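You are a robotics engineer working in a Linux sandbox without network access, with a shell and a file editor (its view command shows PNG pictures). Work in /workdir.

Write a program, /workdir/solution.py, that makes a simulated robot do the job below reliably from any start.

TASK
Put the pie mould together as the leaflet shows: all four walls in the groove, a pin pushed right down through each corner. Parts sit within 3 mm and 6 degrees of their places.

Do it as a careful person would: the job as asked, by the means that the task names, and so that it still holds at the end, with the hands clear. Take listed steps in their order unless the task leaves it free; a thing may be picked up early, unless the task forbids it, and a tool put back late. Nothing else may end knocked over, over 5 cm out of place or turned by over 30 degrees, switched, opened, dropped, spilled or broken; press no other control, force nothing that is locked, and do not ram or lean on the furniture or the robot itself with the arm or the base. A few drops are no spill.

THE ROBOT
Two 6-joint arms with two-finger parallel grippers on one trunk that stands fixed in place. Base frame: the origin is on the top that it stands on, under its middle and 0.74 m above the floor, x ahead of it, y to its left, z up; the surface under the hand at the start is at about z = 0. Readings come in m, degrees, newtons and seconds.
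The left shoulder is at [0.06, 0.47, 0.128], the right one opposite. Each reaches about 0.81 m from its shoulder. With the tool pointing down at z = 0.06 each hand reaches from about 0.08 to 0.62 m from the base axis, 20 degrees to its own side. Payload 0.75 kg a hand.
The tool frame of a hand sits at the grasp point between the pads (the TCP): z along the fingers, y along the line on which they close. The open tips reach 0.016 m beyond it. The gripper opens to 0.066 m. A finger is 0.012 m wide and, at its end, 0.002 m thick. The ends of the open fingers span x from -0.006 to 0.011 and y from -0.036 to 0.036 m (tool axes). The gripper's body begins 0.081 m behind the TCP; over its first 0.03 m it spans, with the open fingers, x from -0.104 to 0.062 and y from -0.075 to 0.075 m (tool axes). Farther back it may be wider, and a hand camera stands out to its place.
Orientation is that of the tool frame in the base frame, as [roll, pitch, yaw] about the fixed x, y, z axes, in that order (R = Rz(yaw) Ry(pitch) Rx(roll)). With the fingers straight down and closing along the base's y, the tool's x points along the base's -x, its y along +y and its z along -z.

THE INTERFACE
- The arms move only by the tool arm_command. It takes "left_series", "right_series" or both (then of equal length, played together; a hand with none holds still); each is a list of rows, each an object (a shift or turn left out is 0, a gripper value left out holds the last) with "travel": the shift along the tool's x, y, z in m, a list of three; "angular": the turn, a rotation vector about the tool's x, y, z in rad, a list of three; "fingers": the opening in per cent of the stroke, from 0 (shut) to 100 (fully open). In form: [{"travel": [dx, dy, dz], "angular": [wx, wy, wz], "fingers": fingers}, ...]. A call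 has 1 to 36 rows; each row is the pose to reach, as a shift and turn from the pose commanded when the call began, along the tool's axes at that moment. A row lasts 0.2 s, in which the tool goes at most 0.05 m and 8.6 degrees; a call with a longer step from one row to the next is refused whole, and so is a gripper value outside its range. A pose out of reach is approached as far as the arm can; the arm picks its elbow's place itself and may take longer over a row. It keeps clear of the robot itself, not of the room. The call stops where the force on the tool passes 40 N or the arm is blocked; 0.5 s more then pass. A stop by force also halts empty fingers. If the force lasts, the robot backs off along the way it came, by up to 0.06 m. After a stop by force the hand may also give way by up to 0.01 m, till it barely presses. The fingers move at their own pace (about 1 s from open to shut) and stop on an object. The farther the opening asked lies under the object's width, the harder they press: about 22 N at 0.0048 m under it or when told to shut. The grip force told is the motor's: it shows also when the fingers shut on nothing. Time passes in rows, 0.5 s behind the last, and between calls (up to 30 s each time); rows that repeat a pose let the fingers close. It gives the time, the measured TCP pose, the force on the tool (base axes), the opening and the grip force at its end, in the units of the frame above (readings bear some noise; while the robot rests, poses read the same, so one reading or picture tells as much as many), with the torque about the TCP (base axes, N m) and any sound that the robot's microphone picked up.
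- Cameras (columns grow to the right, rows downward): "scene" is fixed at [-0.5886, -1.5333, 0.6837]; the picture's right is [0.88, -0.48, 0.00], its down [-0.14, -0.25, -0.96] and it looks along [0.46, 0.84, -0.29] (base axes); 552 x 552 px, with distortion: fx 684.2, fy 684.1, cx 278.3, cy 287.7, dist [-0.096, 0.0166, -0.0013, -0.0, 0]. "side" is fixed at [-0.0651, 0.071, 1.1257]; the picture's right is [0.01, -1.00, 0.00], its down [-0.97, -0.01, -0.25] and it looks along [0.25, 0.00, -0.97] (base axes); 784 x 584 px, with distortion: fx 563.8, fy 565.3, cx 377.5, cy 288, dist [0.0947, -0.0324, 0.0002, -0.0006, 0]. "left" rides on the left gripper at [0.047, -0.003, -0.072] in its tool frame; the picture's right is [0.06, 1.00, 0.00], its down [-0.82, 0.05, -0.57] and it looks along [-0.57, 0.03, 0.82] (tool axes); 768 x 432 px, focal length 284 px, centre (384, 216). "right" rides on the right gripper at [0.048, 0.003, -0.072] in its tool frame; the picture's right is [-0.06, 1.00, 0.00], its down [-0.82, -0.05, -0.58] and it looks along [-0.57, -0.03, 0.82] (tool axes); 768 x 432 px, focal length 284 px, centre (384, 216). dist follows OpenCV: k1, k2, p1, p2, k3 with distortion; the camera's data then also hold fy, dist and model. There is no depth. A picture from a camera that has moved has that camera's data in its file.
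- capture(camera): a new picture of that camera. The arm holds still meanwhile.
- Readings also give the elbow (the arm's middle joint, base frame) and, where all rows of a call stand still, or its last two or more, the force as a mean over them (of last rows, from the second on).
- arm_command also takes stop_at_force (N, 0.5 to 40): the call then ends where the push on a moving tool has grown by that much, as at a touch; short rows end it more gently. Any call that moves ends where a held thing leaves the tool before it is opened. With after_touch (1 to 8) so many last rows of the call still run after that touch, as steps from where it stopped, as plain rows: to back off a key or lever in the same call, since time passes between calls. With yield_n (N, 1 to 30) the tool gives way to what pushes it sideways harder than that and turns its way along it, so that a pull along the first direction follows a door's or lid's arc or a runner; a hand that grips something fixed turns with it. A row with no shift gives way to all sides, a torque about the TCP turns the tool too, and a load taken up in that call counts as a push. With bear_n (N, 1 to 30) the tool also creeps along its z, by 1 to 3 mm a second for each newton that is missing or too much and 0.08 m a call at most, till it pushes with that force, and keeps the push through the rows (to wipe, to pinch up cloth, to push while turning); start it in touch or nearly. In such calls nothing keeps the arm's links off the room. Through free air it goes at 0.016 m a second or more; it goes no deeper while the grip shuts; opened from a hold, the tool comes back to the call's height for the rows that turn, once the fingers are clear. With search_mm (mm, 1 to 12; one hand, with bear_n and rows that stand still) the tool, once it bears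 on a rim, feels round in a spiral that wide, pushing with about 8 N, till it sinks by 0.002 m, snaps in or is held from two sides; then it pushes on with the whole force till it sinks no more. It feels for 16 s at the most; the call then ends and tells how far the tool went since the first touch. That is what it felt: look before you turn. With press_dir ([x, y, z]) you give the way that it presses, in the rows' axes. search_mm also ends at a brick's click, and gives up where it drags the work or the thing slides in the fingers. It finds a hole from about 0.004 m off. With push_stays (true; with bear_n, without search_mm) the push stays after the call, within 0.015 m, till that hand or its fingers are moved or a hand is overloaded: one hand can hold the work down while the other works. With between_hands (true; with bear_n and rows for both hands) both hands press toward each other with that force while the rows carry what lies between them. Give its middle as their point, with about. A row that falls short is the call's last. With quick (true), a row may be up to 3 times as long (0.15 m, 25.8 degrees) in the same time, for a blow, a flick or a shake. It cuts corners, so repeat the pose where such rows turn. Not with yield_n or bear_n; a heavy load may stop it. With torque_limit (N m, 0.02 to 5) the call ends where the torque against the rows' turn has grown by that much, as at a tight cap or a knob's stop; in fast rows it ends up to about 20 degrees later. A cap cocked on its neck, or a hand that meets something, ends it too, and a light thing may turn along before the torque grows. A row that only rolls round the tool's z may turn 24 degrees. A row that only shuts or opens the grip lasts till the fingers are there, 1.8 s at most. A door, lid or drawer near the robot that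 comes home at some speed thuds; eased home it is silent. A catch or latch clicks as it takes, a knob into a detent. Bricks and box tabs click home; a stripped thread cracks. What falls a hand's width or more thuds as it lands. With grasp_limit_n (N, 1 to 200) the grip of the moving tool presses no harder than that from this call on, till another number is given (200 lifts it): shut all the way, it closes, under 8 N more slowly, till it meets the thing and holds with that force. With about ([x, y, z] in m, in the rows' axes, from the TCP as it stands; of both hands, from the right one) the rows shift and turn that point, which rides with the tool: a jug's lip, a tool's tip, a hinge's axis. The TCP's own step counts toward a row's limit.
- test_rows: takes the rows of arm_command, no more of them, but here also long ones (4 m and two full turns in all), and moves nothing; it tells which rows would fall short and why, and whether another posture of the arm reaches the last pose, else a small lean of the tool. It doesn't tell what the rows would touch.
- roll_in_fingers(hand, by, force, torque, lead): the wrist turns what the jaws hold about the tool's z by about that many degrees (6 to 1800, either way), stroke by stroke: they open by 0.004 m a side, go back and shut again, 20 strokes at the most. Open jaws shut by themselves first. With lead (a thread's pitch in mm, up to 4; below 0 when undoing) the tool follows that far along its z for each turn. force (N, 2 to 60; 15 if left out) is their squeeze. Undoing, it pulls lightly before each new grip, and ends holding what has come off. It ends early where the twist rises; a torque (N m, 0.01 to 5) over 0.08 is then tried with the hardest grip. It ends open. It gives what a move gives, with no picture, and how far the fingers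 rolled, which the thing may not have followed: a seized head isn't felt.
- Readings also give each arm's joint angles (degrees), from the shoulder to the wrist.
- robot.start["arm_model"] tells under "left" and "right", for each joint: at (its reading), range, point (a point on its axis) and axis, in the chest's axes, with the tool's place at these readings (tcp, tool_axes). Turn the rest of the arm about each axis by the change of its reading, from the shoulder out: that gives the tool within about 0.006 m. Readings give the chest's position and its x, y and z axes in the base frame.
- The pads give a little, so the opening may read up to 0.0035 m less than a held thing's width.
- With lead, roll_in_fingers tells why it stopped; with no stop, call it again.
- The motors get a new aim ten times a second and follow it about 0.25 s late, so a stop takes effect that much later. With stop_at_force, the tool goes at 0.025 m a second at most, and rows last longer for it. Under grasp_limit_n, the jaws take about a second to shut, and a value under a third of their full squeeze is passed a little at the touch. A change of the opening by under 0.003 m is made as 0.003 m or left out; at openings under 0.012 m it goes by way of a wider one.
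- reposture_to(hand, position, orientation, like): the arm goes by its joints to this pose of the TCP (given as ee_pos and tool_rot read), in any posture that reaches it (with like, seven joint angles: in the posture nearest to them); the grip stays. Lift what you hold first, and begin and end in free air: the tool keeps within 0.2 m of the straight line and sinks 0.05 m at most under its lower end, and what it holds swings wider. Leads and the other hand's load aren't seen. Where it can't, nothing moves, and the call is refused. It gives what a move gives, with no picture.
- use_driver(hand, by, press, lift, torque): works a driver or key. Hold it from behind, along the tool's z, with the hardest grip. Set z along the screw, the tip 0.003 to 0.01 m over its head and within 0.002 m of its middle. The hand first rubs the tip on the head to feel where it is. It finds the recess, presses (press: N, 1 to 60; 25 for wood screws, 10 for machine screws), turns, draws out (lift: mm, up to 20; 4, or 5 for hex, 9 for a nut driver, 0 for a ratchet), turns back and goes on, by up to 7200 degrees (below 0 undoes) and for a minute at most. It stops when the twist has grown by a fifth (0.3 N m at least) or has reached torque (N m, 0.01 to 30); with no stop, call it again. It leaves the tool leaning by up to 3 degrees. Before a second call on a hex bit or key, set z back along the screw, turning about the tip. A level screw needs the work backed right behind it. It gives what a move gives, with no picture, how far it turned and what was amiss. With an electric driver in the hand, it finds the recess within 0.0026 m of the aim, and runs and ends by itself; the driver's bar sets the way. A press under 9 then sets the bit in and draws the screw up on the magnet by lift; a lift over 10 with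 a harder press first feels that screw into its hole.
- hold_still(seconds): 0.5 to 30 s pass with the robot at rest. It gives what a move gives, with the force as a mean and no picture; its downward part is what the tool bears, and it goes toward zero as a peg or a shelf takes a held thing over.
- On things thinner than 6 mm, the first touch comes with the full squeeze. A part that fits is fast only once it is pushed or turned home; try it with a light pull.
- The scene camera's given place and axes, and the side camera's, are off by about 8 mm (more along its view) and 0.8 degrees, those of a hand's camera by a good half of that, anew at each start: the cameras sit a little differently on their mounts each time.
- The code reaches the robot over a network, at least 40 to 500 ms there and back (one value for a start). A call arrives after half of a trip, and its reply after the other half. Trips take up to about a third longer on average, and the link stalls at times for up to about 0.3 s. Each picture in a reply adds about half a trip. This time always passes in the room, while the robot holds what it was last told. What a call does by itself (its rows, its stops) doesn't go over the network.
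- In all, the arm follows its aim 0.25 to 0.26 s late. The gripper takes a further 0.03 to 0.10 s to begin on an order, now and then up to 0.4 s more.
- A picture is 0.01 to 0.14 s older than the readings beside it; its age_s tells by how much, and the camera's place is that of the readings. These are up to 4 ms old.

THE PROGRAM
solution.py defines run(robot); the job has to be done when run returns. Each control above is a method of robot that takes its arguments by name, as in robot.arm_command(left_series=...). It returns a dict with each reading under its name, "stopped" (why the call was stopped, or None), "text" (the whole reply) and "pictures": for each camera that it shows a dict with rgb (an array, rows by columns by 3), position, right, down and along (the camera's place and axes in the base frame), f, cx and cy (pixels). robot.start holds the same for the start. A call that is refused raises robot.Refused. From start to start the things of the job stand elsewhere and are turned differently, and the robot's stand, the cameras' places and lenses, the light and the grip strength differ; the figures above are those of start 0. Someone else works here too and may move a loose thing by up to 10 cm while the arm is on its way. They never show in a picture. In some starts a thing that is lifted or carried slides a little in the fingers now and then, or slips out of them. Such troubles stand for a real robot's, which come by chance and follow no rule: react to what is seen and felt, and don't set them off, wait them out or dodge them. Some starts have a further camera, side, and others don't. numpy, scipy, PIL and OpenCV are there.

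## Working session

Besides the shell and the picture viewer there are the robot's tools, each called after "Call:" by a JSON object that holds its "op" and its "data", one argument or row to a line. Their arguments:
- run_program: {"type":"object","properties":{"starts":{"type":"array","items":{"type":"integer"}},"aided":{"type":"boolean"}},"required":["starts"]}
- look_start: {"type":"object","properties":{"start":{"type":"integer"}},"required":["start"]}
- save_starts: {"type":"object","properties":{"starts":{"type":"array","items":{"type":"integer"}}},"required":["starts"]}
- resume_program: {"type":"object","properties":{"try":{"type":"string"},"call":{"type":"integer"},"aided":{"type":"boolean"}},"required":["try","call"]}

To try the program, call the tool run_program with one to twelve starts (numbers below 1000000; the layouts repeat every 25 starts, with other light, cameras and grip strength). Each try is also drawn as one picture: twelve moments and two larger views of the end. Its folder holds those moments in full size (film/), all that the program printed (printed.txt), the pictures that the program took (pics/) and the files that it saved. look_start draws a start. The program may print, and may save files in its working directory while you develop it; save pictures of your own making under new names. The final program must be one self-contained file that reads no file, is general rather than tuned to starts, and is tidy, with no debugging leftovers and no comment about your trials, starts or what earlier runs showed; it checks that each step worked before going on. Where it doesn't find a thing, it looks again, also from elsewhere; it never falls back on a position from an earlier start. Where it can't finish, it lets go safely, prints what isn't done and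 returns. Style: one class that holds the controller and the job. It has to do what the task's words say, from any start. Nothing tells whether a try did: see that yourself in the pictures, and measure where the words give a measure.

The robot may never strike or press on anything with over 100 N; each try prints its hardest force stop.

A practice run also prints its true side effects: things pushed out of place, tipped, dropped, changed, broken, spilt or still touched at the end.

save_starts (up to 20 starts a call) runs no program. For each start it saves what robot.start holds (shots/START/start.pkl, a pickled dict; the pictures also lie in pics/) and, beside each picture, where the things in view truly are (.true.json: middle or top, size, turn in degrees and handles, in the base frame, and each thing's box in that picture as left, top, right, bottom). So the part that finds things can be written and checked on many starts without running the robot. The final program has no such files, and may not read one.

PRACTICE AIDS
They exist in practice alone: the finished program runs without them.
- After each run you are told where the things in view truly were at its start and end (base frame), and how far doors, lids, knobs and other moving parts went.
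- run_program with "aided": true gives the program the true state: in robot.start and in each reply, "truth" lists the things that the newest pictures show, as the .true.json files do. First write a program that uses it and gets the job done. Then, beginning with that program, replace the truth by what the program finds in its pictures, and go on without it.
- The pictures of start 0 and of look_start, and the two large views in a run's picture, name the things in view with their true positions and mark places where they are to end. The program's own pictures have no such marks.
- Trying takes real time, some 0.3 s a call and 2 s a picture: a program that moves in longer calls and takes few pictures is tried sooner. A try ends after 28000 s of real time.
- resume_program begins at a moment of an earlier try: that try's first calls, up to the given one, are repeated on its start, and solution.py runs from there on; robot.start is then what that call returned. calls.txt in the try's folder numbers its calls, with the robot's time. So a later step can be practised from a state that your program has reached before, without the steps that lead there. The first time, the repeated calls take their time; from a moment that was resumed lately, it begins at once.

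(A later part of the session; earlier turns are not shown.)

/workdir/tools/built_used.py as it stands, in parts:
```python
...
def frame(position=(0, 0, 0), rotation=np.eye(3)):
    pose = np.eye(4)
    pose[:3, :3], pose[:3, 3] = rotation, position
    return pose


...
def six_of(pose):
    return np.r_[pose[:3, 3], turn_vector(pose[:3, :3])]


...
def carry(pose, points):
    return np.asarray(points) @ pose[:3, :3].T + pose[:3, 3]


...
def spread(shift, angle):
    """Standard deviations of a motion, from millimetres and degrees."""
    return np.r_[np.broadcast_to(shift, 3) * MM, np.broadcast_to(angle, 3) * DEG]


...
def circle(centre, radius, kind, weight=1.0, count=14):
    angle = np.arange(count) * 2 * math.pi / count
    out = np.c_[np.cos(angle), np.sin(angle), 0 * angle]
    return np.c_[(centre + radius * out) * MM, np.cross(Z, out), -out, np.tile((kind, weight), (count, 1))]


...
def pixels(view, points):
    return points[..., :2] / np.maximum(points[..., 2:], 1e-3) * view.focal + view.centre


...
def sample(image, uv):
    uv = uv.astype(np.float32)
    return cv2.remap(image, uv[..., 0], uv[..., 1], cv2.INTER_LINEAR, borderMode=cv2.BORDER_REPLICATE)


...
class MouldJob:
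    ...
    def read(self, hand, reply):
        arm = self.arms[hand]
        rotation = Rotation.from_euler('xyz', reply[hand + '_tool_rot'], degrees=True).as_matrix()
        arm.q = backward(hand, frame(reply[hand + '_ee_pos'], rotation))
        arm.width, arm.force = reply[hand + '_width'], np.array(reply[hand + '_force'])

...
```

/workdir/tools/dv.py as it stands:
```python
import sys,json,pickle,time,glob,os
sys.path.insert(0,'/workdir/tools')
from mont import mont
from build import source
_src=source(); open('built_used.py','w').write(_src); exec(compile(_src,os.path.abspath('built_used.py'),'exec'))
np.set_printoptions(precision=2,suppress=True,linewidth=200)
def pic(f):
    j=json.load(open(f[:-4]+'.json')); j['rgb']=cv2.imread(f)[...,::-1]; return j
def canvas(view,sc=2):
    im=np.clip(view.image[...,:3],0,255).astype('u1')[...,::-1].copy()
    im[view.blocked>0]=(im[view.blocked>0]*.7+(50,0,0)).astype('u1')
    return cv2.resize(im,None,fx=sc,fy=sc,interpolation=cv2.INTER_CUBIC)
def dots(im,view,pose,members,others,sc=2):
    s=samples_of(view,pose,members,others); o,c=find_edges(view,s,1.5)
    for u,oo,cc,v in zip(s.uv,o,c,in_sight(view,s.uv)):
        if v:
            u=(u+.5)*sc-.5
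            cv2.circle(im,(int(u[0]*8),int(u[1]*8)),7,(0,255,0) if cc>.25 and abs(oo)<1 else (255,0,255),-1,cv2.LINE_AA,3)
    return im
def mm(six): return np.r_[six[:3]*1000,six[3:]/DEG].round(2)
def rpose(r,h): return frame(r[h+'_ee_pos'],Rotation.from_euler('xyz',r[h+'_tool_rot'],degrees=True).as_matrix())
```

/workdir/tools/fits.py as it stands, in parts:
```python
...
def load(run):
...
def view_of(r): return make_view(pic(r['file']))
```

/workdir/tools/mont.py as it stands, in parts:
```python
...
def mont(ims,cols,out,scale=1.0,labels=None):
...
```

```bash
cd /workdir; cat tools/xl5.py tools/devsol.py tools/build.py tools/summ.py tools/sub.py
```

```text
from dv import *
from lay import things as lay_things
def put_stations(s,L,sig=.3):
    t=lay_things(L)
    for n,k in (('base','mould base'),('narrow rack',)*2,('wide rack',)*2,('pin block',)*2):
        if k in t: p=level(*t[k][0]['centre'][:2],0,t[k][0]['yaw']*DEG)
        else:
            w={'pin block':'corner pin','wide rack':'long mould wall','narrow rack':'short mould wall'}[k]
            q=np.array([x['centre'][:2] for x in t[w]]); p=level(*q.mean(0),0,t[w][0]['yaw']*DEG)
        s.attach(n,None,p,STATION_ERROR*sig,n)
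    for m,k in KINDS.items():
        for i,slot in enumerate(k.slots): s.attach(f'{m} {i}',k.store,slot,k.play,m)
    if 'leaflet' in t and 'leaflet' in SHAPES:
        x=t['leaflet'][0]; s.attach('leaflet',None,level(*x['centre'][:2],0,x['yaw']*DEG),STATION_ERROR*.1,'leaflet')
    s.hands={m:'left' if s.pose(k.store)[1,3]>0 else 'right' for m,k in KINDS.items()}
class Fake:
    def __init__(s,i): s.start=pickle.load(open(f'/workdir/shots/{i}/start.pkl','rb'))
class Counted:
    def __init__(s,r): s.r=r; s.calls=0; s.start=r.start; s.Refused=r.Refused; s.last=None
    def __getattr__(s,k):
        f=getattr(s.r,k)
        def g(**a): s.calls+=1; s.last=f(**a); return s.last
        return g
class Dev(MouldJob):
    n=0; quiet=False; step=''
    def __init__(s,robot): MouldJob.__init__(s,Counted(robot) if hasattr(robot,'Refused') else robot)
    def command(s,*a,**k):
        r=MouldJob.command(s,*a,**k)
        q=s.arms[a[0]].q; s.elbow=max(getattr(s,'elbow',0),abs(SHOULDERS[a[0]][1]+.3*math.sin(q[1])*math.sin(q[0])))
        if 'leant' in s.robot.last['text']: s.log('LEANT',[l for l in s.robot.last['text'].split('\n') if 'leant' in l])
        if not r:
            t=s.robot.last['text']; s.log(f'HALT #{s.robot.calls}',s.robot.last['stopped'],[l[:400] for l in t.split('\n') if 'reach' in l])
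        return r
    def observe(s,view,name,group=(),least=.33,**k):
        before=s.between(view.camera,name); t=time.time()
        slope=s.sensitivity(view.camera,name); rec=dict(cam=view.camera,at=view.pose[:3,3],name=name,pose=before,cover=slope@s.cover@slope.T+np.diag(spread(.1,.04)**2),step=s.step,parent=s.things[name].parent,
            members=[(s.things[m].model,s.between(name,m)) for m in (name,*group)],others=[(t_.model,s.between(view.camera,o)) for o,t_ in s.things.items() if t_.model and o!=name and o not in group])
        s.depth=getattr(s,'depth',0)+1; r=MouldJob.observe(s,view,name,group,least,**k); s.depth-=1
        if s.depth: s.log('  MISHAP',name); return r
        rec.update(match=r.match,result=r.pose,n=getattr(view,'n',s.n+1)); pickle.dump(rec,open('fits.pkl','ab'))
        if not hasattr(view,'im'): s.n+=1; view.im=canvas(view); view.n=s.n
        members=[(s.things[m].model,s.between(name,m)) for m in (name,*group)]
        others=[(t_.model,s.between(view.camera,o)) for o,t_ in s.things.items() if t_.model and o!=name and o not in group]
        dots(view.im,view,r.pose,members,others); cv2.imwrite(f'o{view.n:03d}.jpg',view.im)
        s.log(f'  o{view.n} {view.camera[0]} {name} m {r.match:.2f} n {r.seen:.0f} |x| {norm(r.x):.1f} d',mm(six_of(inv(before)@r.pose)).round(1),'' if r.good else 'BAD')
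        return r
    def log(s,*a): print(*a,file=open('log.txt','a'))
    def follow(s,hand,path,*a,**k):
        r=MouldJob.follow(s,hand,path,*a,**k); A=s.arms[hand]; P=forward(hand,A.q); G=forward(hand,path[-1])
        s.log(f'    f {hand[0]} {len(path)} err',mm(np.r_[carry(P,Z*.08)-carry(G,Z*.08),turn_vector(P[:3,:3]@G[:3,:3].T)]).round(1),A.force,A.width,f'z {P[2,3]:.3f} e {A.q[2]/DEG:.0f}','' if r else 'STOP')
        return r
    def grip(s,hand,*a,**k):
        MouldJob.grip(s,hand,*a,**k); s.log('   grip',hand[0],a,s.arms[hand].width,s.arms[hand].force)
    def trim(s,h,goal,point,*a,**k):
        r=MouldJob.trim(s,h,goal,point,*a,**k); P=s.pose(h)
        s.log('   trim',mm(np.r_[carry(P,point)-carry(goal,point),turn_vector(P[:3,:3]@goal[:3,:3].T)]).round(1)); return r
    def inspect(s,hand,station,parts=(),*a,**k):
        r=MouldJob.inspect(s,hand,station,parts,*a,**k)
        for p in parts if station=='base' else ():
            s.log('REL',p,min((mm(s.offset(p,seat)).round(1) for seat in KINDS[s.things[p].model].seats),key=lambda e:norm(e[:2])))
        return r
    def enter_pin(s,hand,pin,seat):
        r=MouldJob.enter_pin(s,hand,pin,seat); s.log('ENTER',r,(s.between(pin,'mouth')[:3,3]*1000).round(1) if 'mouth' in s.things else ''); return r
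    def measure_pin(s,hand,pin,seat):
        a=s.between(hand,pin); MouldJob.measure_pin(s,hand,pin,seat); s.log('SWING',mm(six_of(inv(a)@s.between(hand,pin))).round(1))
    def search(s,view,station,*a,**k):
        r=MouldJob.search(s,view,station,*a,**k)
        s.log('  search',view.camera[0],station,r and f'merit {r.merit:.2f} m {r.match:.2f} n {r.seen:.0f} at {(r.place[:2,3]*1000).round()} {yaw_of(r.place)/DEG:.0f}'); return r
    def back_off(s):
        s.log('!! SETBACK',sys.exc_info()[1]); s.truth(''); return MouldJob.back_off(s)
    def truth(s,name,c='side'):
        t=[(x['name'][:5],x['centre'],x['yaw'],x['tilt']) for x in s.robot.capture(camera=c).get('truth',[]) if name in x['name']] if 'truth' in s.robot.start else None; s.log('truth',name,t); return t
    def tilts(s):
        if 'truth' in s.robot.start:
            b=s.pose('base')[:2,3]
            s.log('TILTS',[(x['name'][:5],x['centre'],x['tilt']) for x in s.robot.capture(camera='side').get('truth',[]) if 'wall' in x['name'] and norm(x['centre'][:2]-b)<.12])
def _trace(n):
    f=getattr(MouldJob,n)
    def g(s,*a,**k):
        s.step=n; s.log('>>',n,*[x for x in a if isinstance(x,(str,list))],f'#{s.robot.calls}'); r=f(s,*a,**k)
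        if n in ('seat_wall','straighten','oversee'): s.tilts()
        return r
    setattr(Dev,n,g)
for _n in ('slide_base','fetch','seat_wall','seat_pin','straighten','put_back','oversee','find'): _trace(_n)
import sys; sys.path.insert(0,'/workdir/tools')
from xl5 import *
def run(robot):
    s=Dev(robot)
    try: s.run()
    except SystemExit as e: print('EXIT',e); s.truth('','scene')
    s.truth('')
    s.log(f'ELBOW {s.elbow:.3f}')
import glob,sys
def source(): return ''.join(open(f).read() for f in sorted(glob.glob('/workdir/src/[a-z]_*.py')))
if __name__=='__main__': open(sys.argv[1] if len(sys.argv)>1 else '/workdir/tools/built.py','w').write(source())
import sys,glob,re,math
import numpy as np
def check(T):
    b=[t for t in T if t[0]=='mould']
    if not b: return 'no base'
    c,a=np.array(b[0][1]),math.radians(b[0][2]); R=np.array([[math.cos(a),math.sin(a),0],[-math.sin(a),math.cos(a),0],[0,0,1]]); out={}; bad=[]
    for n,p,y,t in T:
        nom={'short':(92,0,44),'long ':(0,37,44),'corne':(92,37,58)}.get(n)
        if nom:
            q=R@(np.array(p)-c*(1,1,0))*1000; e=np.linalg.norm(np.abs(q)-nom); dy=abs((y-b[0][2]-(90 if n=='short' else 0)+90)%180-90)
            out.setdefault(n,[]).append((e,dy,t))
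            if e>2.9 or dy>5 or t>2: bad.append(f'{n}{q.round().astype(int)} yaw{dy:.0f} tilt{t}')
    n=sum(map(len,out.values())); m=np.max(sum(out.values(),[]),0)
    return ('OK' if not bad and n==8 else f'FAIL n{n} {bad}')+f' {m[0]:.1f}/{m[1]:.0f}/{m[2]:.0f}'
if __name__=='__main__':
  for d in sorted(glob.glob(f'/workdir/runs/{sys.argv[1]}*'),key=lambda d:int(d.split('start')[1])):
    L=open(d+'/log.txt').read().split('\n'); step=''; ev=[]
    for l in L:
        if l.startswith('>>'): step=l[3:]
        if l.startswith('!!'): ev.append(f'[{step}: {l[11:]}]')
    c=lambda k:sum(l.startswith('>> '+k) for l in L); k=lambda k:sum(k in l for l in L)
    T=[l for l in L if l.startswith('truth')][-1]; T=eval(T[T.index('['):]) if '[' in T else []
    print(d.split('start')[1],check(T),'slide',c('slide_base'),'str',c('straighten'),'back',c('put_back'),'BAD',k('BAD'),'mis',k('MISHAP'),'halt',k('HALT'),'noent',k('ENTER False'),'leant',k('LEANT'),*[l[6:] for l in L if l.startswith('ELBOW')],*ev[:6])
def sub(p,*pairs):
    p='/workdir/'+p; s=open(p).read()
    for a,b in pairs:
        if isinstance(a,tuple): i=s.index(a[0]); j=s.index(a[1],i); s=s[:i]+b+s[j:]
        else: assert a in s,a; s=s.replace(a,b)
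    open(p,'w').write(s)
```

```bash
cd /workdir; grep -n '>>\|!!' runs/036_start79/log.txt | head -20; awk '/>> fetch/{c++} c==2||c==3' runs/036_start79/log.txt | cut -c1-200 | head -90
```

```text
5:>> find #4
28:>> fetch left short wall 1 #10
48:>> seat_wall left short wall 1 #24
84:>> slide_base left #48
105:>> fetch left short wall 2 #65
119:!! SETBACK short wall 2 has slipped out of the fingers
123:>> fetch left short wall 2 #77
145:>> seat_wall left short wall 2 #93
146:!! SETBACK short wall 2 has slipped out of the fingers
149:>> fetch left short wall 2 #96
160:!! SETBACK short wall 2 is not in its place in the narrow rack
163:>> fetch left short wall 2 #104
174:!! SETBACK short wall 2 is not in its place in the narrow rack
177:>> fetch left short wall 2 #112
188:!! SETBACK short wall 2 is not in its place in the narrow rack
191:>> fetch left short wall 2 #120
202:!! SETBACK short wall 2 is not in its place in the narrow rack
205:>> fetch left short wall 2 #128
216:!! SETBACK short wall 2 is not in its place in the narrow rack
219:>> fetch left short wall 2 #136
>> fetch left short wall 2 #65
    f l 17 err [-1.1 -0.4 -0.3 -0.2 -0.2 -0.5] [ 0.7 -1.2  0.4] 0.0338 z 0.169 e 128 
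  search l narrow rack merit 1.63 m 0.76 n 247 at [ 69. 273.] 69
  o19 l narrow rack m 0.76 n 247 |x| 0.6 d [ 0.5  0.4 -0.1  0.1 -0.4  0.1] 
  o19 l short wall 2 m 0.71 n 109 |x| 0.5 d [-0.1  0.   0.2  0.   0.   0. ] 
    f l 9 err [ 2.  -0.3 -0.2 -0.2 -0.2  0.1] [-1.   0.3  2. ] 0.0338 z 0.119 e 135 
  o20 l narrow rack m 0.67 n 238 |x| 0.4 d [ 0.1  0.1 -0.  -0.1 -0.1 -0. ] 
  o20 l short wall 2 m 0.54 n 112 |x| 0.4 d [ 0.  -0.   0.1 -0.  -0.  -0. ] 
    f l 8 err [ 2.  -0.5 -0.  -0.  -0.   0.7] [0.5 0.4 1.4] 0.0338 z 0.072 e 141 
    f l 3 err [ 0.6 -0.3 -0.5  0.  -0.3  0. ] [ 0.3 -1.3 -0.8] 0.0338 z 0.071 e 141 
  o21 l narrow rack m 0.63 n 212 |x| 0.6 d [ 0.2 -0.3 -0.1  0.1 -0.2  0.1] 
  o21 l short wall 2 m 0.51 n 105 |x| 1.1 d [ 0.  -0.   0.3 -0.   0.  -0. ] 
   trim [-0.2 -0.2  1.2 -0.2 -0.2 -0. ]
   grip l (0, 6) 0.0018 [ 0. -1.  0.]
!! SETBACK short wall 2 has slipped out of the fingers
truth  [('mould', [0.188, 0.063, 0.007], -72.0, 0), ('short', [0.088, 0.264, 0.052], 70.0, 0), ('long ', [0.151, -0.222, 0.052], 90.0, 0), ('short', [0.16, 0.15, 0.044], 17.0, 0), ('long ', [0.091, -0
   grip l (0.02,) 0.02 [ 0.5  0.8 -0.4]
    f l 6 err [-0.7  0.7 -0.7  0.1  0.1 -0. ] [ 0.2  0.4 -2.3] 0.02 z 0.149 e 131 
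>> fetch left short wall 2 #77
    f l 4 err [-1.5  0.4 -1.5 -0.   0.  -0. ] [-0.3 -0.1 -1.9] 0.034 z 0.168 e 127 
  search l narrow rack merit 1.61 m 0.72 n 246 at [ 68. 272.] 69
  o22 l narrow rack m 0.71 n 246 |x| 2.0 d [ 0.3  1.4 -0.5  0.1  1.  -0.4] 
  o22 l short wall 2 m 0.62 n 108 |x| 0.6 d [ 0.3  0.1  0.1  0.1 -0.1 -0.1] 
    f l 9 err [ 1.6 -0.4  1.9  0.3 -0.   0.1] [-0.9  0.5  1.2] 0.034 z 0.121 e 135 
    f l 3 err [-0.7 -0.6 -0.4 -0.2  0.2  0.1] [ 1.5 -2.1  1.3] 0.034 z 0.119 e 136 
  o23 l narrow rack m 0.64 n 238 |x| 0.5 d [-0.9  0.  -0.  -0.   0.1  0. ] 
  o23 l short wall 2 m 0.52 n 111 |x| 0.5 d [ 0.1  0.   0.1  0.  -0.   0. ] 
    f l 8 err [-0.  -0.3  1.  -0.   0.   0.2] [ 0.1 -0.4  0.8] 0.034 z 0.072 e 142 
  o24 l narrow rack m 0.60 n 214 |x| 0.8 d [-1.   0.   0.4 -0.1  0.  -0.1] 
  o24 l short wall 2 m 0.48 n 106 |x| 0.5 d [ 0.   0.   0.1 -0.   0.  -0. ] 
    f l 3 err [ 0.3  1.3 -1.4  0.1 -0.  -0. ] [0.2 0.2 0.5] 0.034 z 0.071 e 142 
    f l 3 err [ 0.2  1.7 -0.4  0.4 -0.  -0. ] [-0.2  1.4 -0.1] 0.034 z 0.070 e 142 
    f l 3 err [-1.3  0.2 -0.4 -0.   0.3 -0.2] [-1.  -0.2  0.5] 0.034 z 0.070 e 142 
    f l 3 err [-0.4 -0.9 -0.1 -0.   0.1 -0.3] [-0.1  0.   0.2] 0.034 z 0.070 e 142 
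    f l 3 err [ 0.1 -1.1 -0.2 -0.3  0.   0. ] [ 1.6 -0.6  0.2] 0.034 z 0.070 e 142 
   trim [ 0.1 -0.7 -0.1 -0.5  0.4 -0. ]
   grip l (0, 6) 0.0018 [ 0.  -2.4  2. ]
    f l 13 err [-0.7  1.9 -1.7  0.4  0.  -0.2] [ 0.7  0.6 -2.5] 0.0018 z 0.123 e 135 
  o25 l short wall 2 m 0.62 n 71 |x| 0.6 d [ 2.4 -0.3  0.9 -0.2 -1.4  0.2] 
    f l 6 err [-1.2  1.7 -1.1 -0.   0.1 -0.2] [ 0.3 -0.5 -0.9] 0.0025 z 0.172 e 128 
>> seat_wall left short wall 2 #93
!! SETBACK short wall 2 has slipped out of the fingers
truth  [('mould', [0.188, 0.063, 0.007], -72.0, 0), ('short', [0.23, 0.408, 0.037], -68.0, 102), ('long ', [0.151, -0.222, 0.052], 90.0, 0), ('short', [0.16, 0.15, 0.044], 17.0, 0), ('long ', [0.091, 
   grip l (0.02,) 0.02 [0.1 0.4 0.1]
```

```bash
cd /workdir; sed -n '88,96p' runs/036_start79/calls.txt | cut -c1-260; ls runs/036_start79/ runs/036_start79/pics | head -40; grep -h 'slipped' runs/0[2-3]*/log.txt | sort | uniq -c; grep -l 'slipped' runs/0[2-3]*/log.txt; ls -d runs/0[2-3]* | wc -l
```

```text
88 165.9 s arm_command
89 167.1 s arm_command
90 169.3 s arm_command
91 172.5 s arm_command
92 172.6 s capture
93 174.6 s arm_command
94 175.1 s arm_command
95 175.1 s capture
96 176.9 s arm_command
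runs/036_start79/:
built_used.py
calls.txt
film
film.png
fits.pkl
log.txt
o001.jpg
o002.jpg
o003.jpg
o004.jpg
o005.jpg
o006.jpg
o007.jpg
o008.jpg
o009.jpg
o010.jpg
o011.jpg
o012.jpg
o013.jpg
o014.jpg
o015.jpg
o016.jpg
o017.jpg
o018.jpg
o019.jpg
o020.jpg
o021.jpg
o022.jpg
o023.jpg
o024.jpg
o025.jpg
o026.jpg
o027.jpg
o028.jpg
o029.jpg
o030.jpg
o031.jpg
o032.jpg
o033.jpg
      2 !! SETBACK long wall 1 has slipped out of the fingers
      1 !! SETBACK long wall 2 has slipped out of the fingers
      2 !! SETBACK pin 3 has slipped out of the fingers
      2 !! SETBACK short wall 1 has slipped out of the fingers
      5 !! SETBACK short wall 2 has slipped out of the fingers
runs/021_start57/log.txt
runs/021_start58/log.txt
runs/026_start60/log.txt
runs/027_start64/log.txt
runs/028_start67/log.txt
runs/028_start70/log.txt
runs/031_start60/log.txt
runs/031_start71/log.txt
runs/032_start70/log.txt
runs/036_start79/log.txt
66
```

View /workdir/runs/036_start79/film.png

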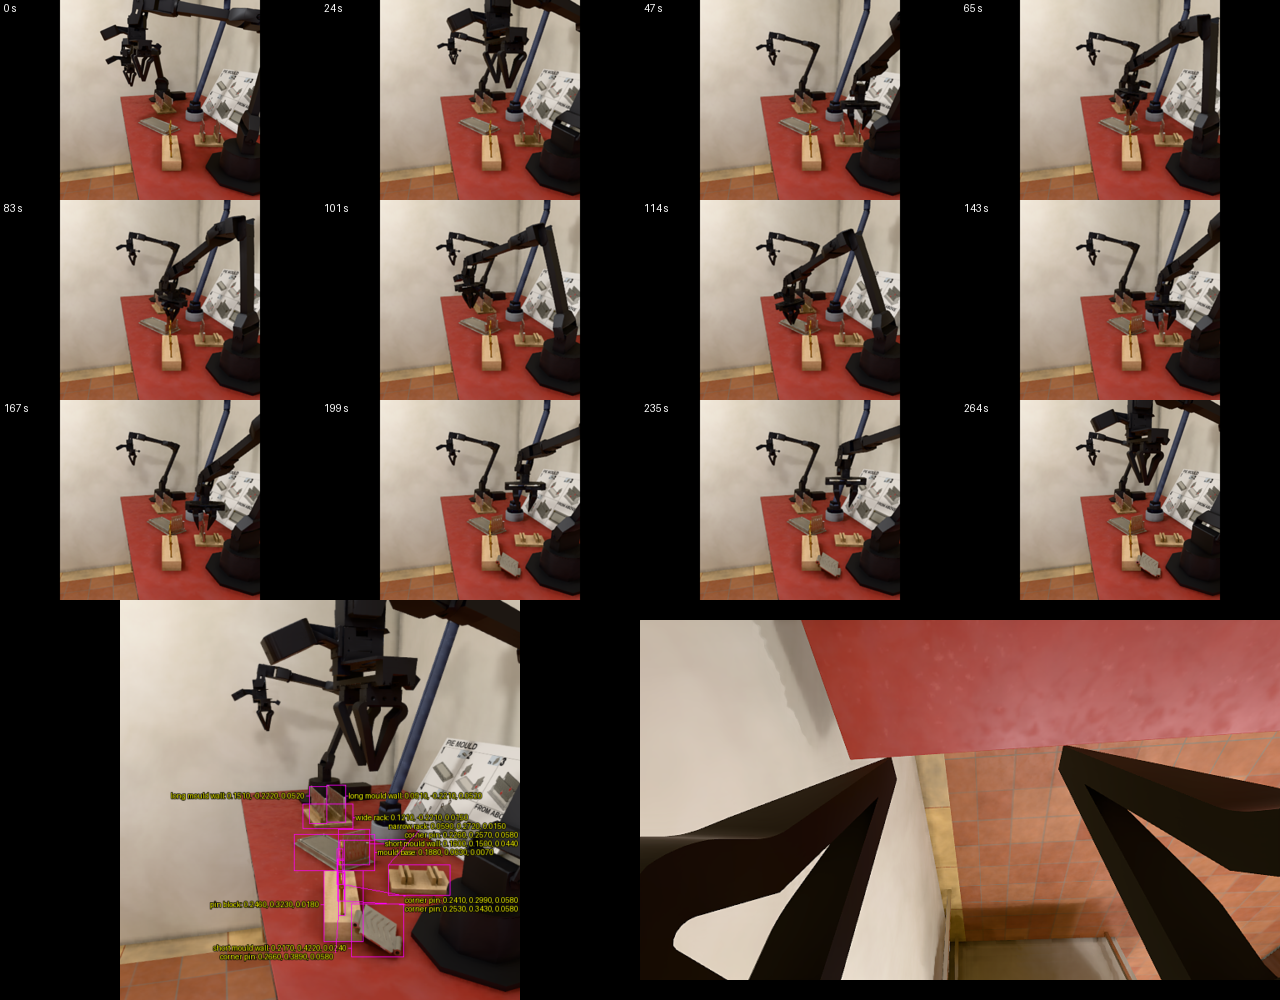

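```bash
cd /workdir; python tools/build.py /workdir/solution.py; for d in runs/036_* runs/032_start67 runs/028_start60; do echo $d $(grep -B1 'REL pin' $d/log.txt | grep -v '^--' | sed -e 's/.*pin . m \([0-9.]*\) n \([0-9]*\).*/m\1 n\2/' -e 's/REL pin . //' | tr -s ' ' | tail -8); done | cut -c1-260
```

```text
runs/036_start75 m0.49 n74 [-69.7 26.2 109.7 -0.2 -0.2 -0.1] m0.36 n51 [-0.2 -0.3 -2.2 0.3 -0.4 -2. ] m0.53 n64 [ 24.4 -36.4 107.5 -0.1 0.4 -0.2] m0.46 n51 [ 0.3 -0.1 0.5 -0.2 0.4 0.7]
runs/036_start76 m0.51 n86 [-63.5 36.7 101.5 -0. 1.2 -0.2] m0.47 n48 [-0.2 -0.2 -2.8 -0. -0.4 -1.1] m0.50 n80 [ 32.9 -24.6 101.9 -0.3 0.9 -0.4] m0.55 n51 [ 0.3 -0.2 -0.2 -0.3 0.4 -0.2]
runs/036_start77 m0.57 n86 [-66.9 -34.7 103. 0.6 1.8 0.9] m0.45 n52 [-0. -0.2 -0.2 -0.2 -0. -0.4] m0.57 n84 [ 31.2 -21.5 105.6 0.7 1.4 -0.1] m0.54 n52 [ 0.2 -0. -0. -0.4 0.2 -0.1]
runs/036_start78 m0.47 n68 [ -3.2 30. 104.6 -1.6 -0.4 0.7] m0.56 n50 [-0.3 -0.3 0.9 0.1 -0.5 0.7] m0.60 n80 [-89.4 -25.2 104.9 -0.9 -0.3 0.4] m0.45 n51 [ 0.1 -0.4 -1.3 0.4 0.2 0.9]
runs/036_start79
runs/036_start80 m0.67 n68 [ -0.4 34. 106.9 0. -1. 1.2] m0.50 n51 [-0. -0.1 -1. -0.1 0. 0.7] m0.60 n67 [-88.5 -22.4 106. -0.1 -0.9 0.5] m0.55 n48 [ 0.3 -0.1 -2.8 -0. 0.5 1.1]
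runs/036_start81 m0.56 n51 [-0.2 -0.3 0.3 0.1 -0.3 1.2] m0.66 n87 [-91. -24.5 103.3 -0.6 0. 0.9] m0.65 n88 [ 68.3 -27.5 107.9 0.2 0.3 0.4] m0.52 n50 [-0. -0.1 -1. 0.2 0. 1.2]
runs/036_start82 m0.51 n62 [ -2. 31. 103.4 -0.9 -0.6 0.5] m0.54 n50 [-0. -0.4 -0.9 0.3 0.1 0. ] m0.63 n73 [-88.1 -22.3 102.1 -0.8 -0.6 0.1] m0.47 n51 [-0. -0.1 -0.7 0.1 0. 1.5]
runs/036_start83 m0.60 n76 [-64. 29.4 98.4 -1.1 1.1 0. ] m0.65 n50 [-0.2 0.1 -1.3 -0.3 -0.3 1.5] m0.78 n65 [-89.8 -25.5 100.3 -0.7 0.9 -0.2] m0.63 n50 [-0.1 -0.1 -0. 0.3 -0.1 0.3]
runs/036_start84 m0.67 n84 [-64.5 33.6 102.7 0. 1.2 0.6] m0.51 n51 [-0.2 -0.2 -1.6 0.3 -0.3 -1. ] m0.58 n71 [ 32.4 -21.2 105.6 0.3 0.8 -0.1] m0.61 n51 [ 0.3 -0.3 -0.1 0.1 0.3 -0.7]
runs/036_start85 m0.48 n83 [-55.4 -36.8 105.2 0.2 -0.9 0.9] m0.49 n50 [ 0. -0.1 -0.6 -0.2 0. -1.9] m0.52 n65 [ 37.1 -19.6 105.7 0.5 0.2 -0.2] m0.58 n50 [ 0. -0.4 -0.1 -0.1 -0. -0.1]
runs/036_start86 m0.60 n83 [-87.3 17.9 113.2 -0.8 -1.6 0.1] m0.51 n51 [-0.2 0.1 -1.9 -0.3 -0.3 -0.5] m0.55 n62 [ 10.4 -26.4 107.8 0. 0.3 0.1] m0.55 n51 [-0. -0.2 0.2 0.3 -0. 0.3]
runs/032_start67 m0.58 n63 [-74.7 26.2 98.6 0.3 1.6 -0.6] m0.50 n51 [-0.1 0.1 -1.3 -0.1 -0.3 0.9] m0.52 n63 [ 18.9 -21.1 100.8 0.8 -4.4 0.4] m0.43 n47 [-0.6 0.3 -2.5 -0.5 -0.9 0.1]
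runs/028_start60 m0.42 n50 [-0.1 -0.1 -1. 0. -0.1 -1.2] m0.61 n61 [ 12. -24.8 105.2 0.2 -0.2 -0.3] REL long wall 1 [-0.4 -0. 0. -0.3 -0. -0. ] [ 0. 1.2 82.2 -0.3 0.2 0.3] m0.43 n49 [ 0.1 -0.3 -0.2 0.2 0.1 0.1]
```

Call:
{"op": "run_program", "data": {
  "starts": [87]
}}

```text
start 87: the program ran to its end; ended at 791 s after 420 calls; force stops 0; side effects: none; picture: runs/037_start87/film.png
truly, at the start (base frame, m): mould base middle [0.24, 0.035, 0.007], turned 118.0 degrees; short mould wall middle [0.139, 0.231, 0.052], turned 92.0 degrees; long mould wall middle [0.064, -0.212, 0.052], turned 93.0 degrees; short mould wall middle [0.079, 0.229, 0.052], turned 92.0 degrees; long mould wall middle [0.004, -0.215, 0.052], turned 93.0 degrees; corner pin middle [0.254, 0.253, 0.058], turned 95.0 degrees; corner pin middle [0.253, 0.298, 0.058], turned 95.0 degrees; corner pin middle [0.249, 0.343, 0.058], turned 95.0 degrees; corner pin middle [0.245, 0.391, 0.058], turned 95.0 degrees; pin block middle [0.249, 0.322, 0.018], turned 95.0 degrees; narrow rack middle [0.109, 0.23, 0.015], turned 92.0 degrees; wide rack middle [0.034, -0.214, 0.015], turned 93.0 degrees
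truly, at the end (base frame, m): mould base middle [0.216, 0.08, 0.007], turned 109.0 degrees; short mould wall middle [0.246, -0.007, 0.044], turned -161.0 degrees; long mould wall middle [0.251, 0.092, 0.044], turned 109.0 degrees; short mould wall middle [0.185, 0.167, 0.044], turned -161.0 degrees; long mould wall middle [0.181, 0.068, 0.044], turned 109.0 degrees; corner pin middle [0.151, 0.155, 0.058], turned 109.0 degrees; corner pin middle [0.282, 0.005, 0.058], turned 110.0 degrees; corner pin middle [0.22, 0.178, 0.058], turned 110.0 degrees; corner pin middle [0.211, -0.019, 0.058], turned 110.0 degrees; pin block middle [0.245, 0.324, 0.018], turned 94.0 degrees; narrow rack middle [0.108, 0.23, 0.015], turned 92.0 degrees
The mould is together.
```

```bash
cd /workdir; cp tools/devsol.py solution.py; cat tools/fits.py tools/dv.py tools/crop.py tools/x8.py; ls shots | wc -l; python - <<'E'
import json,glob
f=sorted(glob.glob('/workdir/shots/0/pics/*side*.true.json'))[0]
for t in json.load(open(f))[:4]: print(t)
E
```

```text
from dv import *
def load(run):
    recs=[]; f=open(f'/workdir/runs/{run}/fits.pkl','rb')
    while True:
        try: recs.append(pickle.load(f))
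        except EOFError: break
    pics={}
    for j in glob.glob(f'/workdir/runs/{run}/pics/*.json'):
        if 'true' in j: continue
        d=json.load(open(j)); pics[j[:-5]+'.png']=np.array(d['position'])
    for r in recs:
        r['run']=run; r['file']=min((k for k in pics if r['cam'].split()[0] in k.split('/')[-1]),key=lambda k:norm(pics[k]-r['at']))
    return recs
def view_of(r): return make_view(pic(r['file']))
import sys,json,pickle,time,glob,os
sys.path.insert(0,'/workdir/tools')
from mont import mont
from build import source
_src=source(); open('built_used.py','w').write(_src); exec(compile(_src,os.path.abspath('built_used.py'),'exec'))
np.set_printoptions(precision=2,suppress=True,linewidth=200)
def pic(f):
    j=json.load(open(f[:-4]+'.json')); j['rgb']=cv2.imread(f)[...,::-1]; return j
def canvas(view,sc=2):
    im=np.clip(view.image[...,:3],0,255).astype('u1')[...,::-1].copy()
    im[view.blocked>0]=(im[view.blocked>0]*.7+(50,0,0)).astype('u1')
    return cv2.resize(im,None,fx=sc,fy=sc,interpolation=cv2.INTER_CUBIC)
def dots(im,view,pose,members,others,sc=2):
    s=samples_of(view,pose,members,others); o,c=find_edges(view,s,1.5)
    for u,oo,cc,v in zip(s.uv,o,c,in_sight(view,s.uv)):
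        if v:
            u=(u+.5)*sc-.5
            cv2.circle(im,(int(u[0]*8),int(u[1]*8)),7,(0,255,0) if cc>.25 and abs(oo)<1 else (255,0,255),-1,cv2.LINE_AA,3)
    return im
def mm(six): return np.r_[six[:3]*1000,six[3:]/DEG].round(2)
def rpose(r,h): return frame(r[h+'_ee_pos'],Rotation.from_euler('xyz',r[h+'_tool_rot'],degrees=True).as_matrix())
import sys,cv2,glob
from mont import mont
# crop.py RUN x0 y0 x1 y1 cols scale n...   (coordinates of the 2x overlays)
run=glob.glob(f'/workdir/runs/{sys.argv[1]}*')[0]; x0,y0,x1,y1,cols=map(int,sys.argv[2:7]); ns=sys.argv[8:]
mont([cv2.imread(f'{run}/o{int(n):03d}.jpg')[y0:y1,x0:x1] for n in ns],cols,'/workdir/view/a.png',float(sys.argv[7]),ns)
from xl5 import *
class T(Dev):
    def who(s,part):
        c=carry(s.pose(part),Z*.045); return min(s.robot.capture(camera='side')['truth'],key=lambda x:norm(x['centre']-c)+(0 if part.split()[0] in x['name'] else 1))
    def build(s):
        for hand in HANDS: s.follow(hand,s.line(hand,RESTS[hand])); s.calibrate(hand)
        s.find(STATIONS,HANDS)
        s.hands={m:'left' if s.pose(k.store)[1,3]>0 else 'right' for m,k in KINDS.items()}
        for m,k in KINDS.items():
            for part in s.family(k.store)[1:]:
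                hand=s.hands[m]
                try:
                    s.fetch(hand,part,k.seats[0]); s.park(hand); s.put_back(hand); s.park(hand); t=s.who(part); print(part,t['centre'][2],t['tilt'],end='; ')
                except RuntimeError as e: print(e); s.back_off()
                if s.arms[hand].load: return
def run(robot): T(robot).run()
40Traceback (most recent call last):
  File "<stdin>", line 3, in <module>
KeyError: slice(None, 4, None)
```

```bash
cd /workdir; cat > tools/t50.py <<'E'
from fits import *
runs=[os.path.basename(d) for d in sorted(glob.glob('/workdir/runs/036_*'))]+['032_start67','028_start60']
ims=[];lab=[]
for run in runs:
    out=[]
    for r in load(run):
        if r['name'].startswith('pin ') and r['name']!='pin block' and r['parent']=='base':
            v=view_of(r); c=r['cover']+np.diag(spread((3,3,1),(1,1,3))**2)
            res=fit(v,r['pose'],r['members'],r['others'],c); e=inv(r['pose'])@res.pose
            d=(carry(e,Z*.085)-Z*.085)*1000
            out.append(f"m{res.match:.2f} {d.round(1)} {six_of(e)[5]/DEG:.0f}")
            im=dots(canvas(v),v,res.pose,r['members'],r['others']); u=(pixels(v,carry(res.pose,Z*.08))*2).astype(int)
            ims.append(im[u[1]-70:u[1]+70,u[0]-60:u[0]+60]); lab.append(run[-2:])
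    print(run,*out)
mont(ims[:16]+ims[-8:],8,'/workdir/view/a.png',1.3,lab[:16]+lab[-8:])
E
cd tools; python t50.py | tr -s ' '
```

```text
036_start75 m0.39 [-0.5 -0.8 -0.5] 0 m0.51 [-0.6 -1.6 -1.9] -0 m0.36 [-1.6 -1. -1.7] -3 m0.47 [ 1.5 0. -0.4] 1
036_start76 m0.44 [-0.3 -0.8 -2.1] -2 m0.54 [ 1.4 -0.7 -1. ] -1 m0.46 [-1.7 -0.2 -2.2] -1 m0.58 [ 1.4 0.2 -1. ] -0
036_start77 m0.48 [-0.6 -0.3 -1.1] -0 m0.57 [ 1.6 -1.5 -0.9] -1 m0.48 [ 0. -0.1 -0.4] 0 m0.54 [ 0.7 0.6 -0.4] -0
036_start78 m0.58 [ 0.4 0. -0.1] 1 m0.50 [-0. -0.1 -0.5] -0 m0.57 [-1.8 -0.6 -0. ] 1 m0.47 [ 0.7 -1.2 -1.2] 1
036_start79
036_start80 m0.60 [-0.1 -1.6 -0.5] 1 m0.46 [ 0.3 1.3 -2. ] 2 m0.51 [-0.2 -0.1 -1.2] 1 m0.55 [ 1.4 0. -2.4] 1
036_start81 m0.59 [ 0.1 -0.5 -0.4] 1 m0.54 [ 0. 0.1 -0.8] 1 m0.57 [-1.3 -0.7 -0.6] 1 m0.52 [-0.1 -0.4 -1.1] 1
036_start82 m0.61 [ 0.5 -0.7 -1.1] 1 m0.47 [ 0.5 -0.2 -0.7] 0 m0.56 [ 0.2 -1.1 -1. ] 0 m0.49 [ 0.1 -0.3 -0.7] 1
036_start83 m0.45 [-0.3 0.1 -1.3] -1 m0.50 [-0.8 0.6 0.5] -0 m0.65 [-0.8 0.6 -1.1] 2 m0.63 [-0.6 -0.7 -0.4] 0
036_start84 m0.54 [ 1.1 -0.6 -1.3] -1 m0.56 [-1.4 -0.1 -0.3] -0 m0.51 [-1.2 -0.8 -1.2] -1 m0.62 [ 1. -0.4 -0.5] -1
036_start85 m0.45 [-0.3 -1. -1. ] -0 m0.62 [ 0.4 -0.1 -0.8] -1 m0.50 [ 0.3 0.1 -0.8] -2 m0.61 [ 0.2 -0.4 -0.4] 0
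036_start86 m0.47 [ 0.2 0.3 -1.4] -1 m0.59 [ 0.8 -0.8 -0.5] 0 m0.51 [-1.2 0.6 -1.6] -1 m0.56 [ 0.1 -0.8 0.1] 0
032_start67 m0.52 [ 0.2 0.1 -1.2] 1 m0.56 [-0.5 0.5 -2. ] 2 m0.50 [-0.9 0.3 -1. ] 1 m0.47 [-3. 1.2 -0.7] 2
028_start60 m0.02 [-1.5 0.6 -0.4] -0 m0.51 [-0.1 -0.5 -0.8] 1 m0.41 [-0.3 -0.2 -1.2] -1 m0.43 [ 0.6 -0.8 -0.8] 0
```

View /workdir/view/a.png

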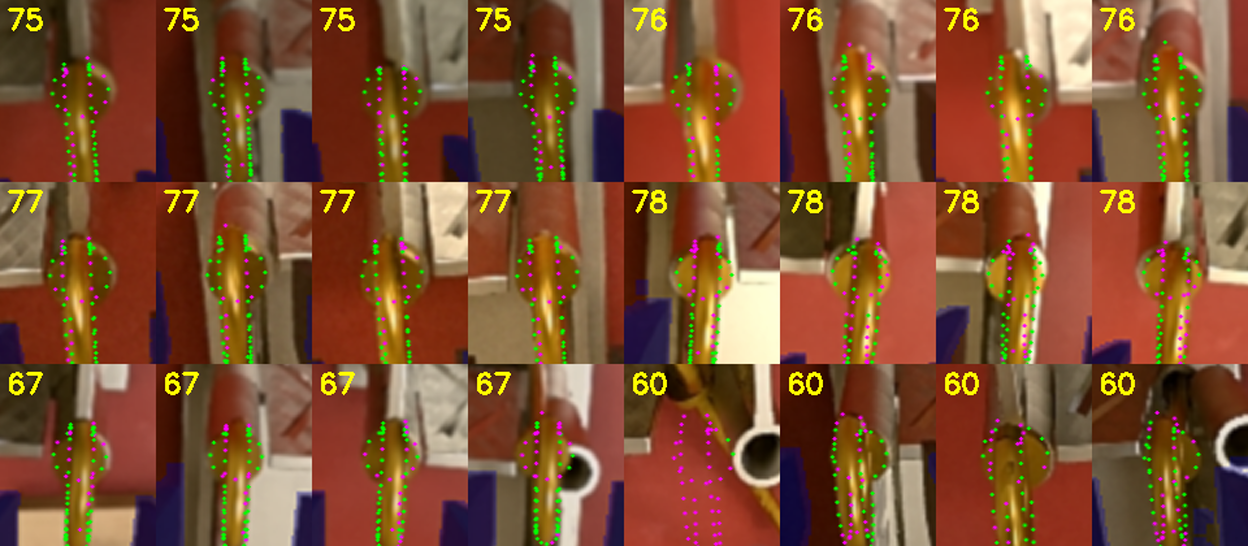

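```bash
cd /workdir; cat > tools/t51.py <<'E'
from fits import *
runs=[os.path.basename(d) for d in sorted(glob.glob('/workdir/runs/036_*')+glob.glob('/workdir/runs/032_*'))]+['028_start60']
for run in runs:
    out=[]
    for r in load(run):
        if r['name'].startswith('pin ') and r['name']!='pin block' and r['parent']=='base':
            v=view_of(r); P=r['pose']@frame(MOUTH_HEIGHT*Z); c=np.diag(spread((4,4,.5),.1)**2)
            res=fit(v,P,[('mouth',frame())],[],c); d=(inv(P)@res.pose)[:2,3]*1000
            g=np.array([(x,y,0) for x in np.arange(-9,9.1,1) for y in np.arange(-9,9.1,1)])*MM
            ring=circle(0*Z,4.9,ANY,count=16)[:,:3]; bore=np.vstack([circle(0*Z,3.3,ANY,count=16)[:,:3]])
            L=lambda q:np.log(sample(v.image,pixels(v,carry(P,g[:,None]+q)))[...,2]+10)
            k=np.percentile(L(ring)-L(bore),35,axis=1)
            out.append(f"m{res.match:.2f}/{norm(d):.0f}/{k.max():.2f}")
    print(run,*out)
E
cd tools; python t51.py | tr -s ' '
```

```text
032_start57 m0.23/3/0.45 m0.29/4/0.53 m0.26/3/0.52 m0.25/1/0.45
032_start58 m0.26/2/0.34 m0.31/3/0.57 m0.28/5/0.23 m0.30/3/0.54
032_start64 m0.24/2/0.43 m0.20/2/0.49 m0.27/2/0.45 m0.22/0/0.33
032_start67 m0.26/2/0.40 m0.24/2/0.53 m0.20/1/0.46 m0.50/6/0.63
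032_start68 m0.26/1/0.46 m0.25/3/0.39 m0.32/3/0.55 m0.25/2/0.44
032_start70 m0.35/1/0.36 m0.26/1/0.24 m0.29/1/0.40 m0.30/2/0.44
032_start72 m0.27/2/0.18 m0.27/1/0.30 m0.28/1/0.29 m0.39/1/0.59
032_start73 m0.27/1/0.21 m0.21/1/0.53 m0.30/1/0.37 m0.29/1/0.41
036_start75 m0.23/1/0.34 m0.21/1/0.35 m0.19/1/0.25 m0.21/2/0.30
036_start76 m0.24/0/0.38 m0.25/5/0.42 m0.23/4/0.47 m0.24/2/0.47
036_start77 m0.26/1/0.32 m0.28/4/0.30 m0.24/3/0.28 m0.23/1/0.56
036_start78 m0.26/1/0.45 m0.35/1/0.67 m0.29/0/0.28 m0.33/1/0.63
036_start79
036_start80 m0.21/2/0.38 m0.19/1/0.43 m0.21/2/0.49 m0.21/5/0.34
036_start81 m0.26/1/0.39 m0.34/1/0.59 m0.34/2/0.46 m0.32/1/0.53
036_start82 m0.24/2/0.40 m0.27/3/0.45 m0.31/2/0.38 m0.26/2/0.42
036_start83 m0.25/3/0.44 m0.32/0/0.47 m0.28/2/0.64 m0.39/2/0.62
036_start84 m0.28/1/0.48 m0.25/2/0.47 m0.23/3/0.31 m0.26/1/0.44
036_start85 m0.31/0/0.41 m0.29/1/0.58 m0.28/1/0.45 m0.29/1/0.65
036_start86 m0.31/2/0.47 m0.24/1/0.58 m0.23/1/0.31 m0.28/1/0.48
028_start60 m0.82/11/0.20 m0.31/3/0.25 m0.27/1/0.25 m0.80/13/0.21
```

```bash
cd /workdir; cat > tools/t52.py <<'E'
import glob,re
for f in sorted(glob.glob('/workdir/runs/0[2-3]*/log.txt')):
    L=open(f).read().split('\n'); step=''
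    for i,l in enumerate(L):
        if l.startswith('>>'): step=l
        if 'slipped' in l:
            T=[x for x in L[i:] if x.startswith('truth') and '[(' in x][:2]
            z=[x for x in L[:i] if x.startswith('    f ')][-1]
            print(f.split('/')[3],step,'|',z[z.rfind(']')+1:],[[t for t in eval(x[x.index('['):]) if t[3]>12] for x in T])
E
python tools/t52.py; python - <<'E'
import json,glob
f=sorted(glob.glob('/workdir/shots/0/pics/*side*.true.json'))[0]
print(str(json.load(open(f)))[:900])
E
```

```text
021_start57 >> fetch left pin 3 |  0.0249 z 0.108 e 117  [[], []]
021_start58 >> fetch left short wall 2 |  0.0337 z 0.092 e 140  [[], []]
026_start60 >> seat_pin right pin 3 |  0.0028 z 0.301 e 100  [[('corne', [0.625, -0.479, 0.004], -141.0, 79)], [('corne', [0.625, -0.479, 0.004], -142.0, 78)]]
027_start64 >> put_back right |  0.0025 z 0.298 e 101  [[('long ', [0.172, -0.191, 0.009], 94.0, 80)], [('long ', [0.172, -0.191, 0.009], 94.0, 80)]]
028_start67 >> seat_wall left short wall 1 |  0.0019 z 0.191 e 127  [[('short', [0.115, 0.099, 0.02], 85.0, 90)], [('short', [0.115, 0.099, 0.02], 85.0, 90)]]
028_start70 >> seat_wall right short wall 1 |  0.0018 z 0.114 e 61  [[], []]
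031_start60 >> fetch right short wall 2 |  0.0339 z 0.083 e 125  [[], []]
031_start60 >> fetch left long wall 2 |  0.0339 z 0.082 e 138  [[]]
031_start71 >> fetch right long wall 1 |  0.034 z 0.084 e 146  [[], []]
032_start70 >> fetch right short wall 2 #62 |  0.0338 z 0.071 e 104  [[], []]
036_start79 >> fetch left short wall 2 #65 |  0.0338 z 0.071 e 141  [[], [('short', [0.23, 0.408, 0.037], -68.0, 102)]]
036_start79 >> seat_wall left short wall 2 #93 |  0.0025 z 0.172 e 128  [[('short', [0.23, 0.408, 0.037], -68.0, 102)], [('short', [0.217, 0.422, 0.024], -30.0, 92)]]
{'time_s': 0.0, 'things': [{'name': 'mould base', 'centre': [0.159, 0.019, 0.007], 'size': [0.212, 0.102, 0.014], 'yaw': 88.0, 'tilt': 0, 'foot_top_z': [0.0, 0.014], 'box': [352, 297, 459, 352]}, {'name': 'short mould wall', 'centre': [0.26, -0.29, 0.052], 'size': [0.085, 0.011, 0.08], 'yaw': -61.0, 'tilt': 0, 'foot_top_z': [0.012, 0.092], 'box': [542, 256, 586, 286]}, {'name': 'long mould wall', 'centre': [0.132, 0.275, 0.052], 'size': [0.195, 0.011, 0.08], 'yaw': -81.0, 'tilt': 0, 'foot_top_z': [0.012, 0.092], 'box': [215, 318, 324, 343]}, {'name': 'short mould wall', 'centre': [0.312, -0.261, 0.052], 'size': [0.085, 0.011, 0.08], 'yaw': -61.0, 'tilt': 0, 'foot_top_z': [0.012, 0.092], 'box': [526, 230, 569, 260]}, {'name': 'long mould wall', 'centre': [0.191, 0.285, 0.052], 'size': [0.195, 0.011, 0.08], 'yaw': -81.0, 'tilt': 0, 'foot_top_z': [0.012, 0.092], 'box': [213, 287, 320, 312]}
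```

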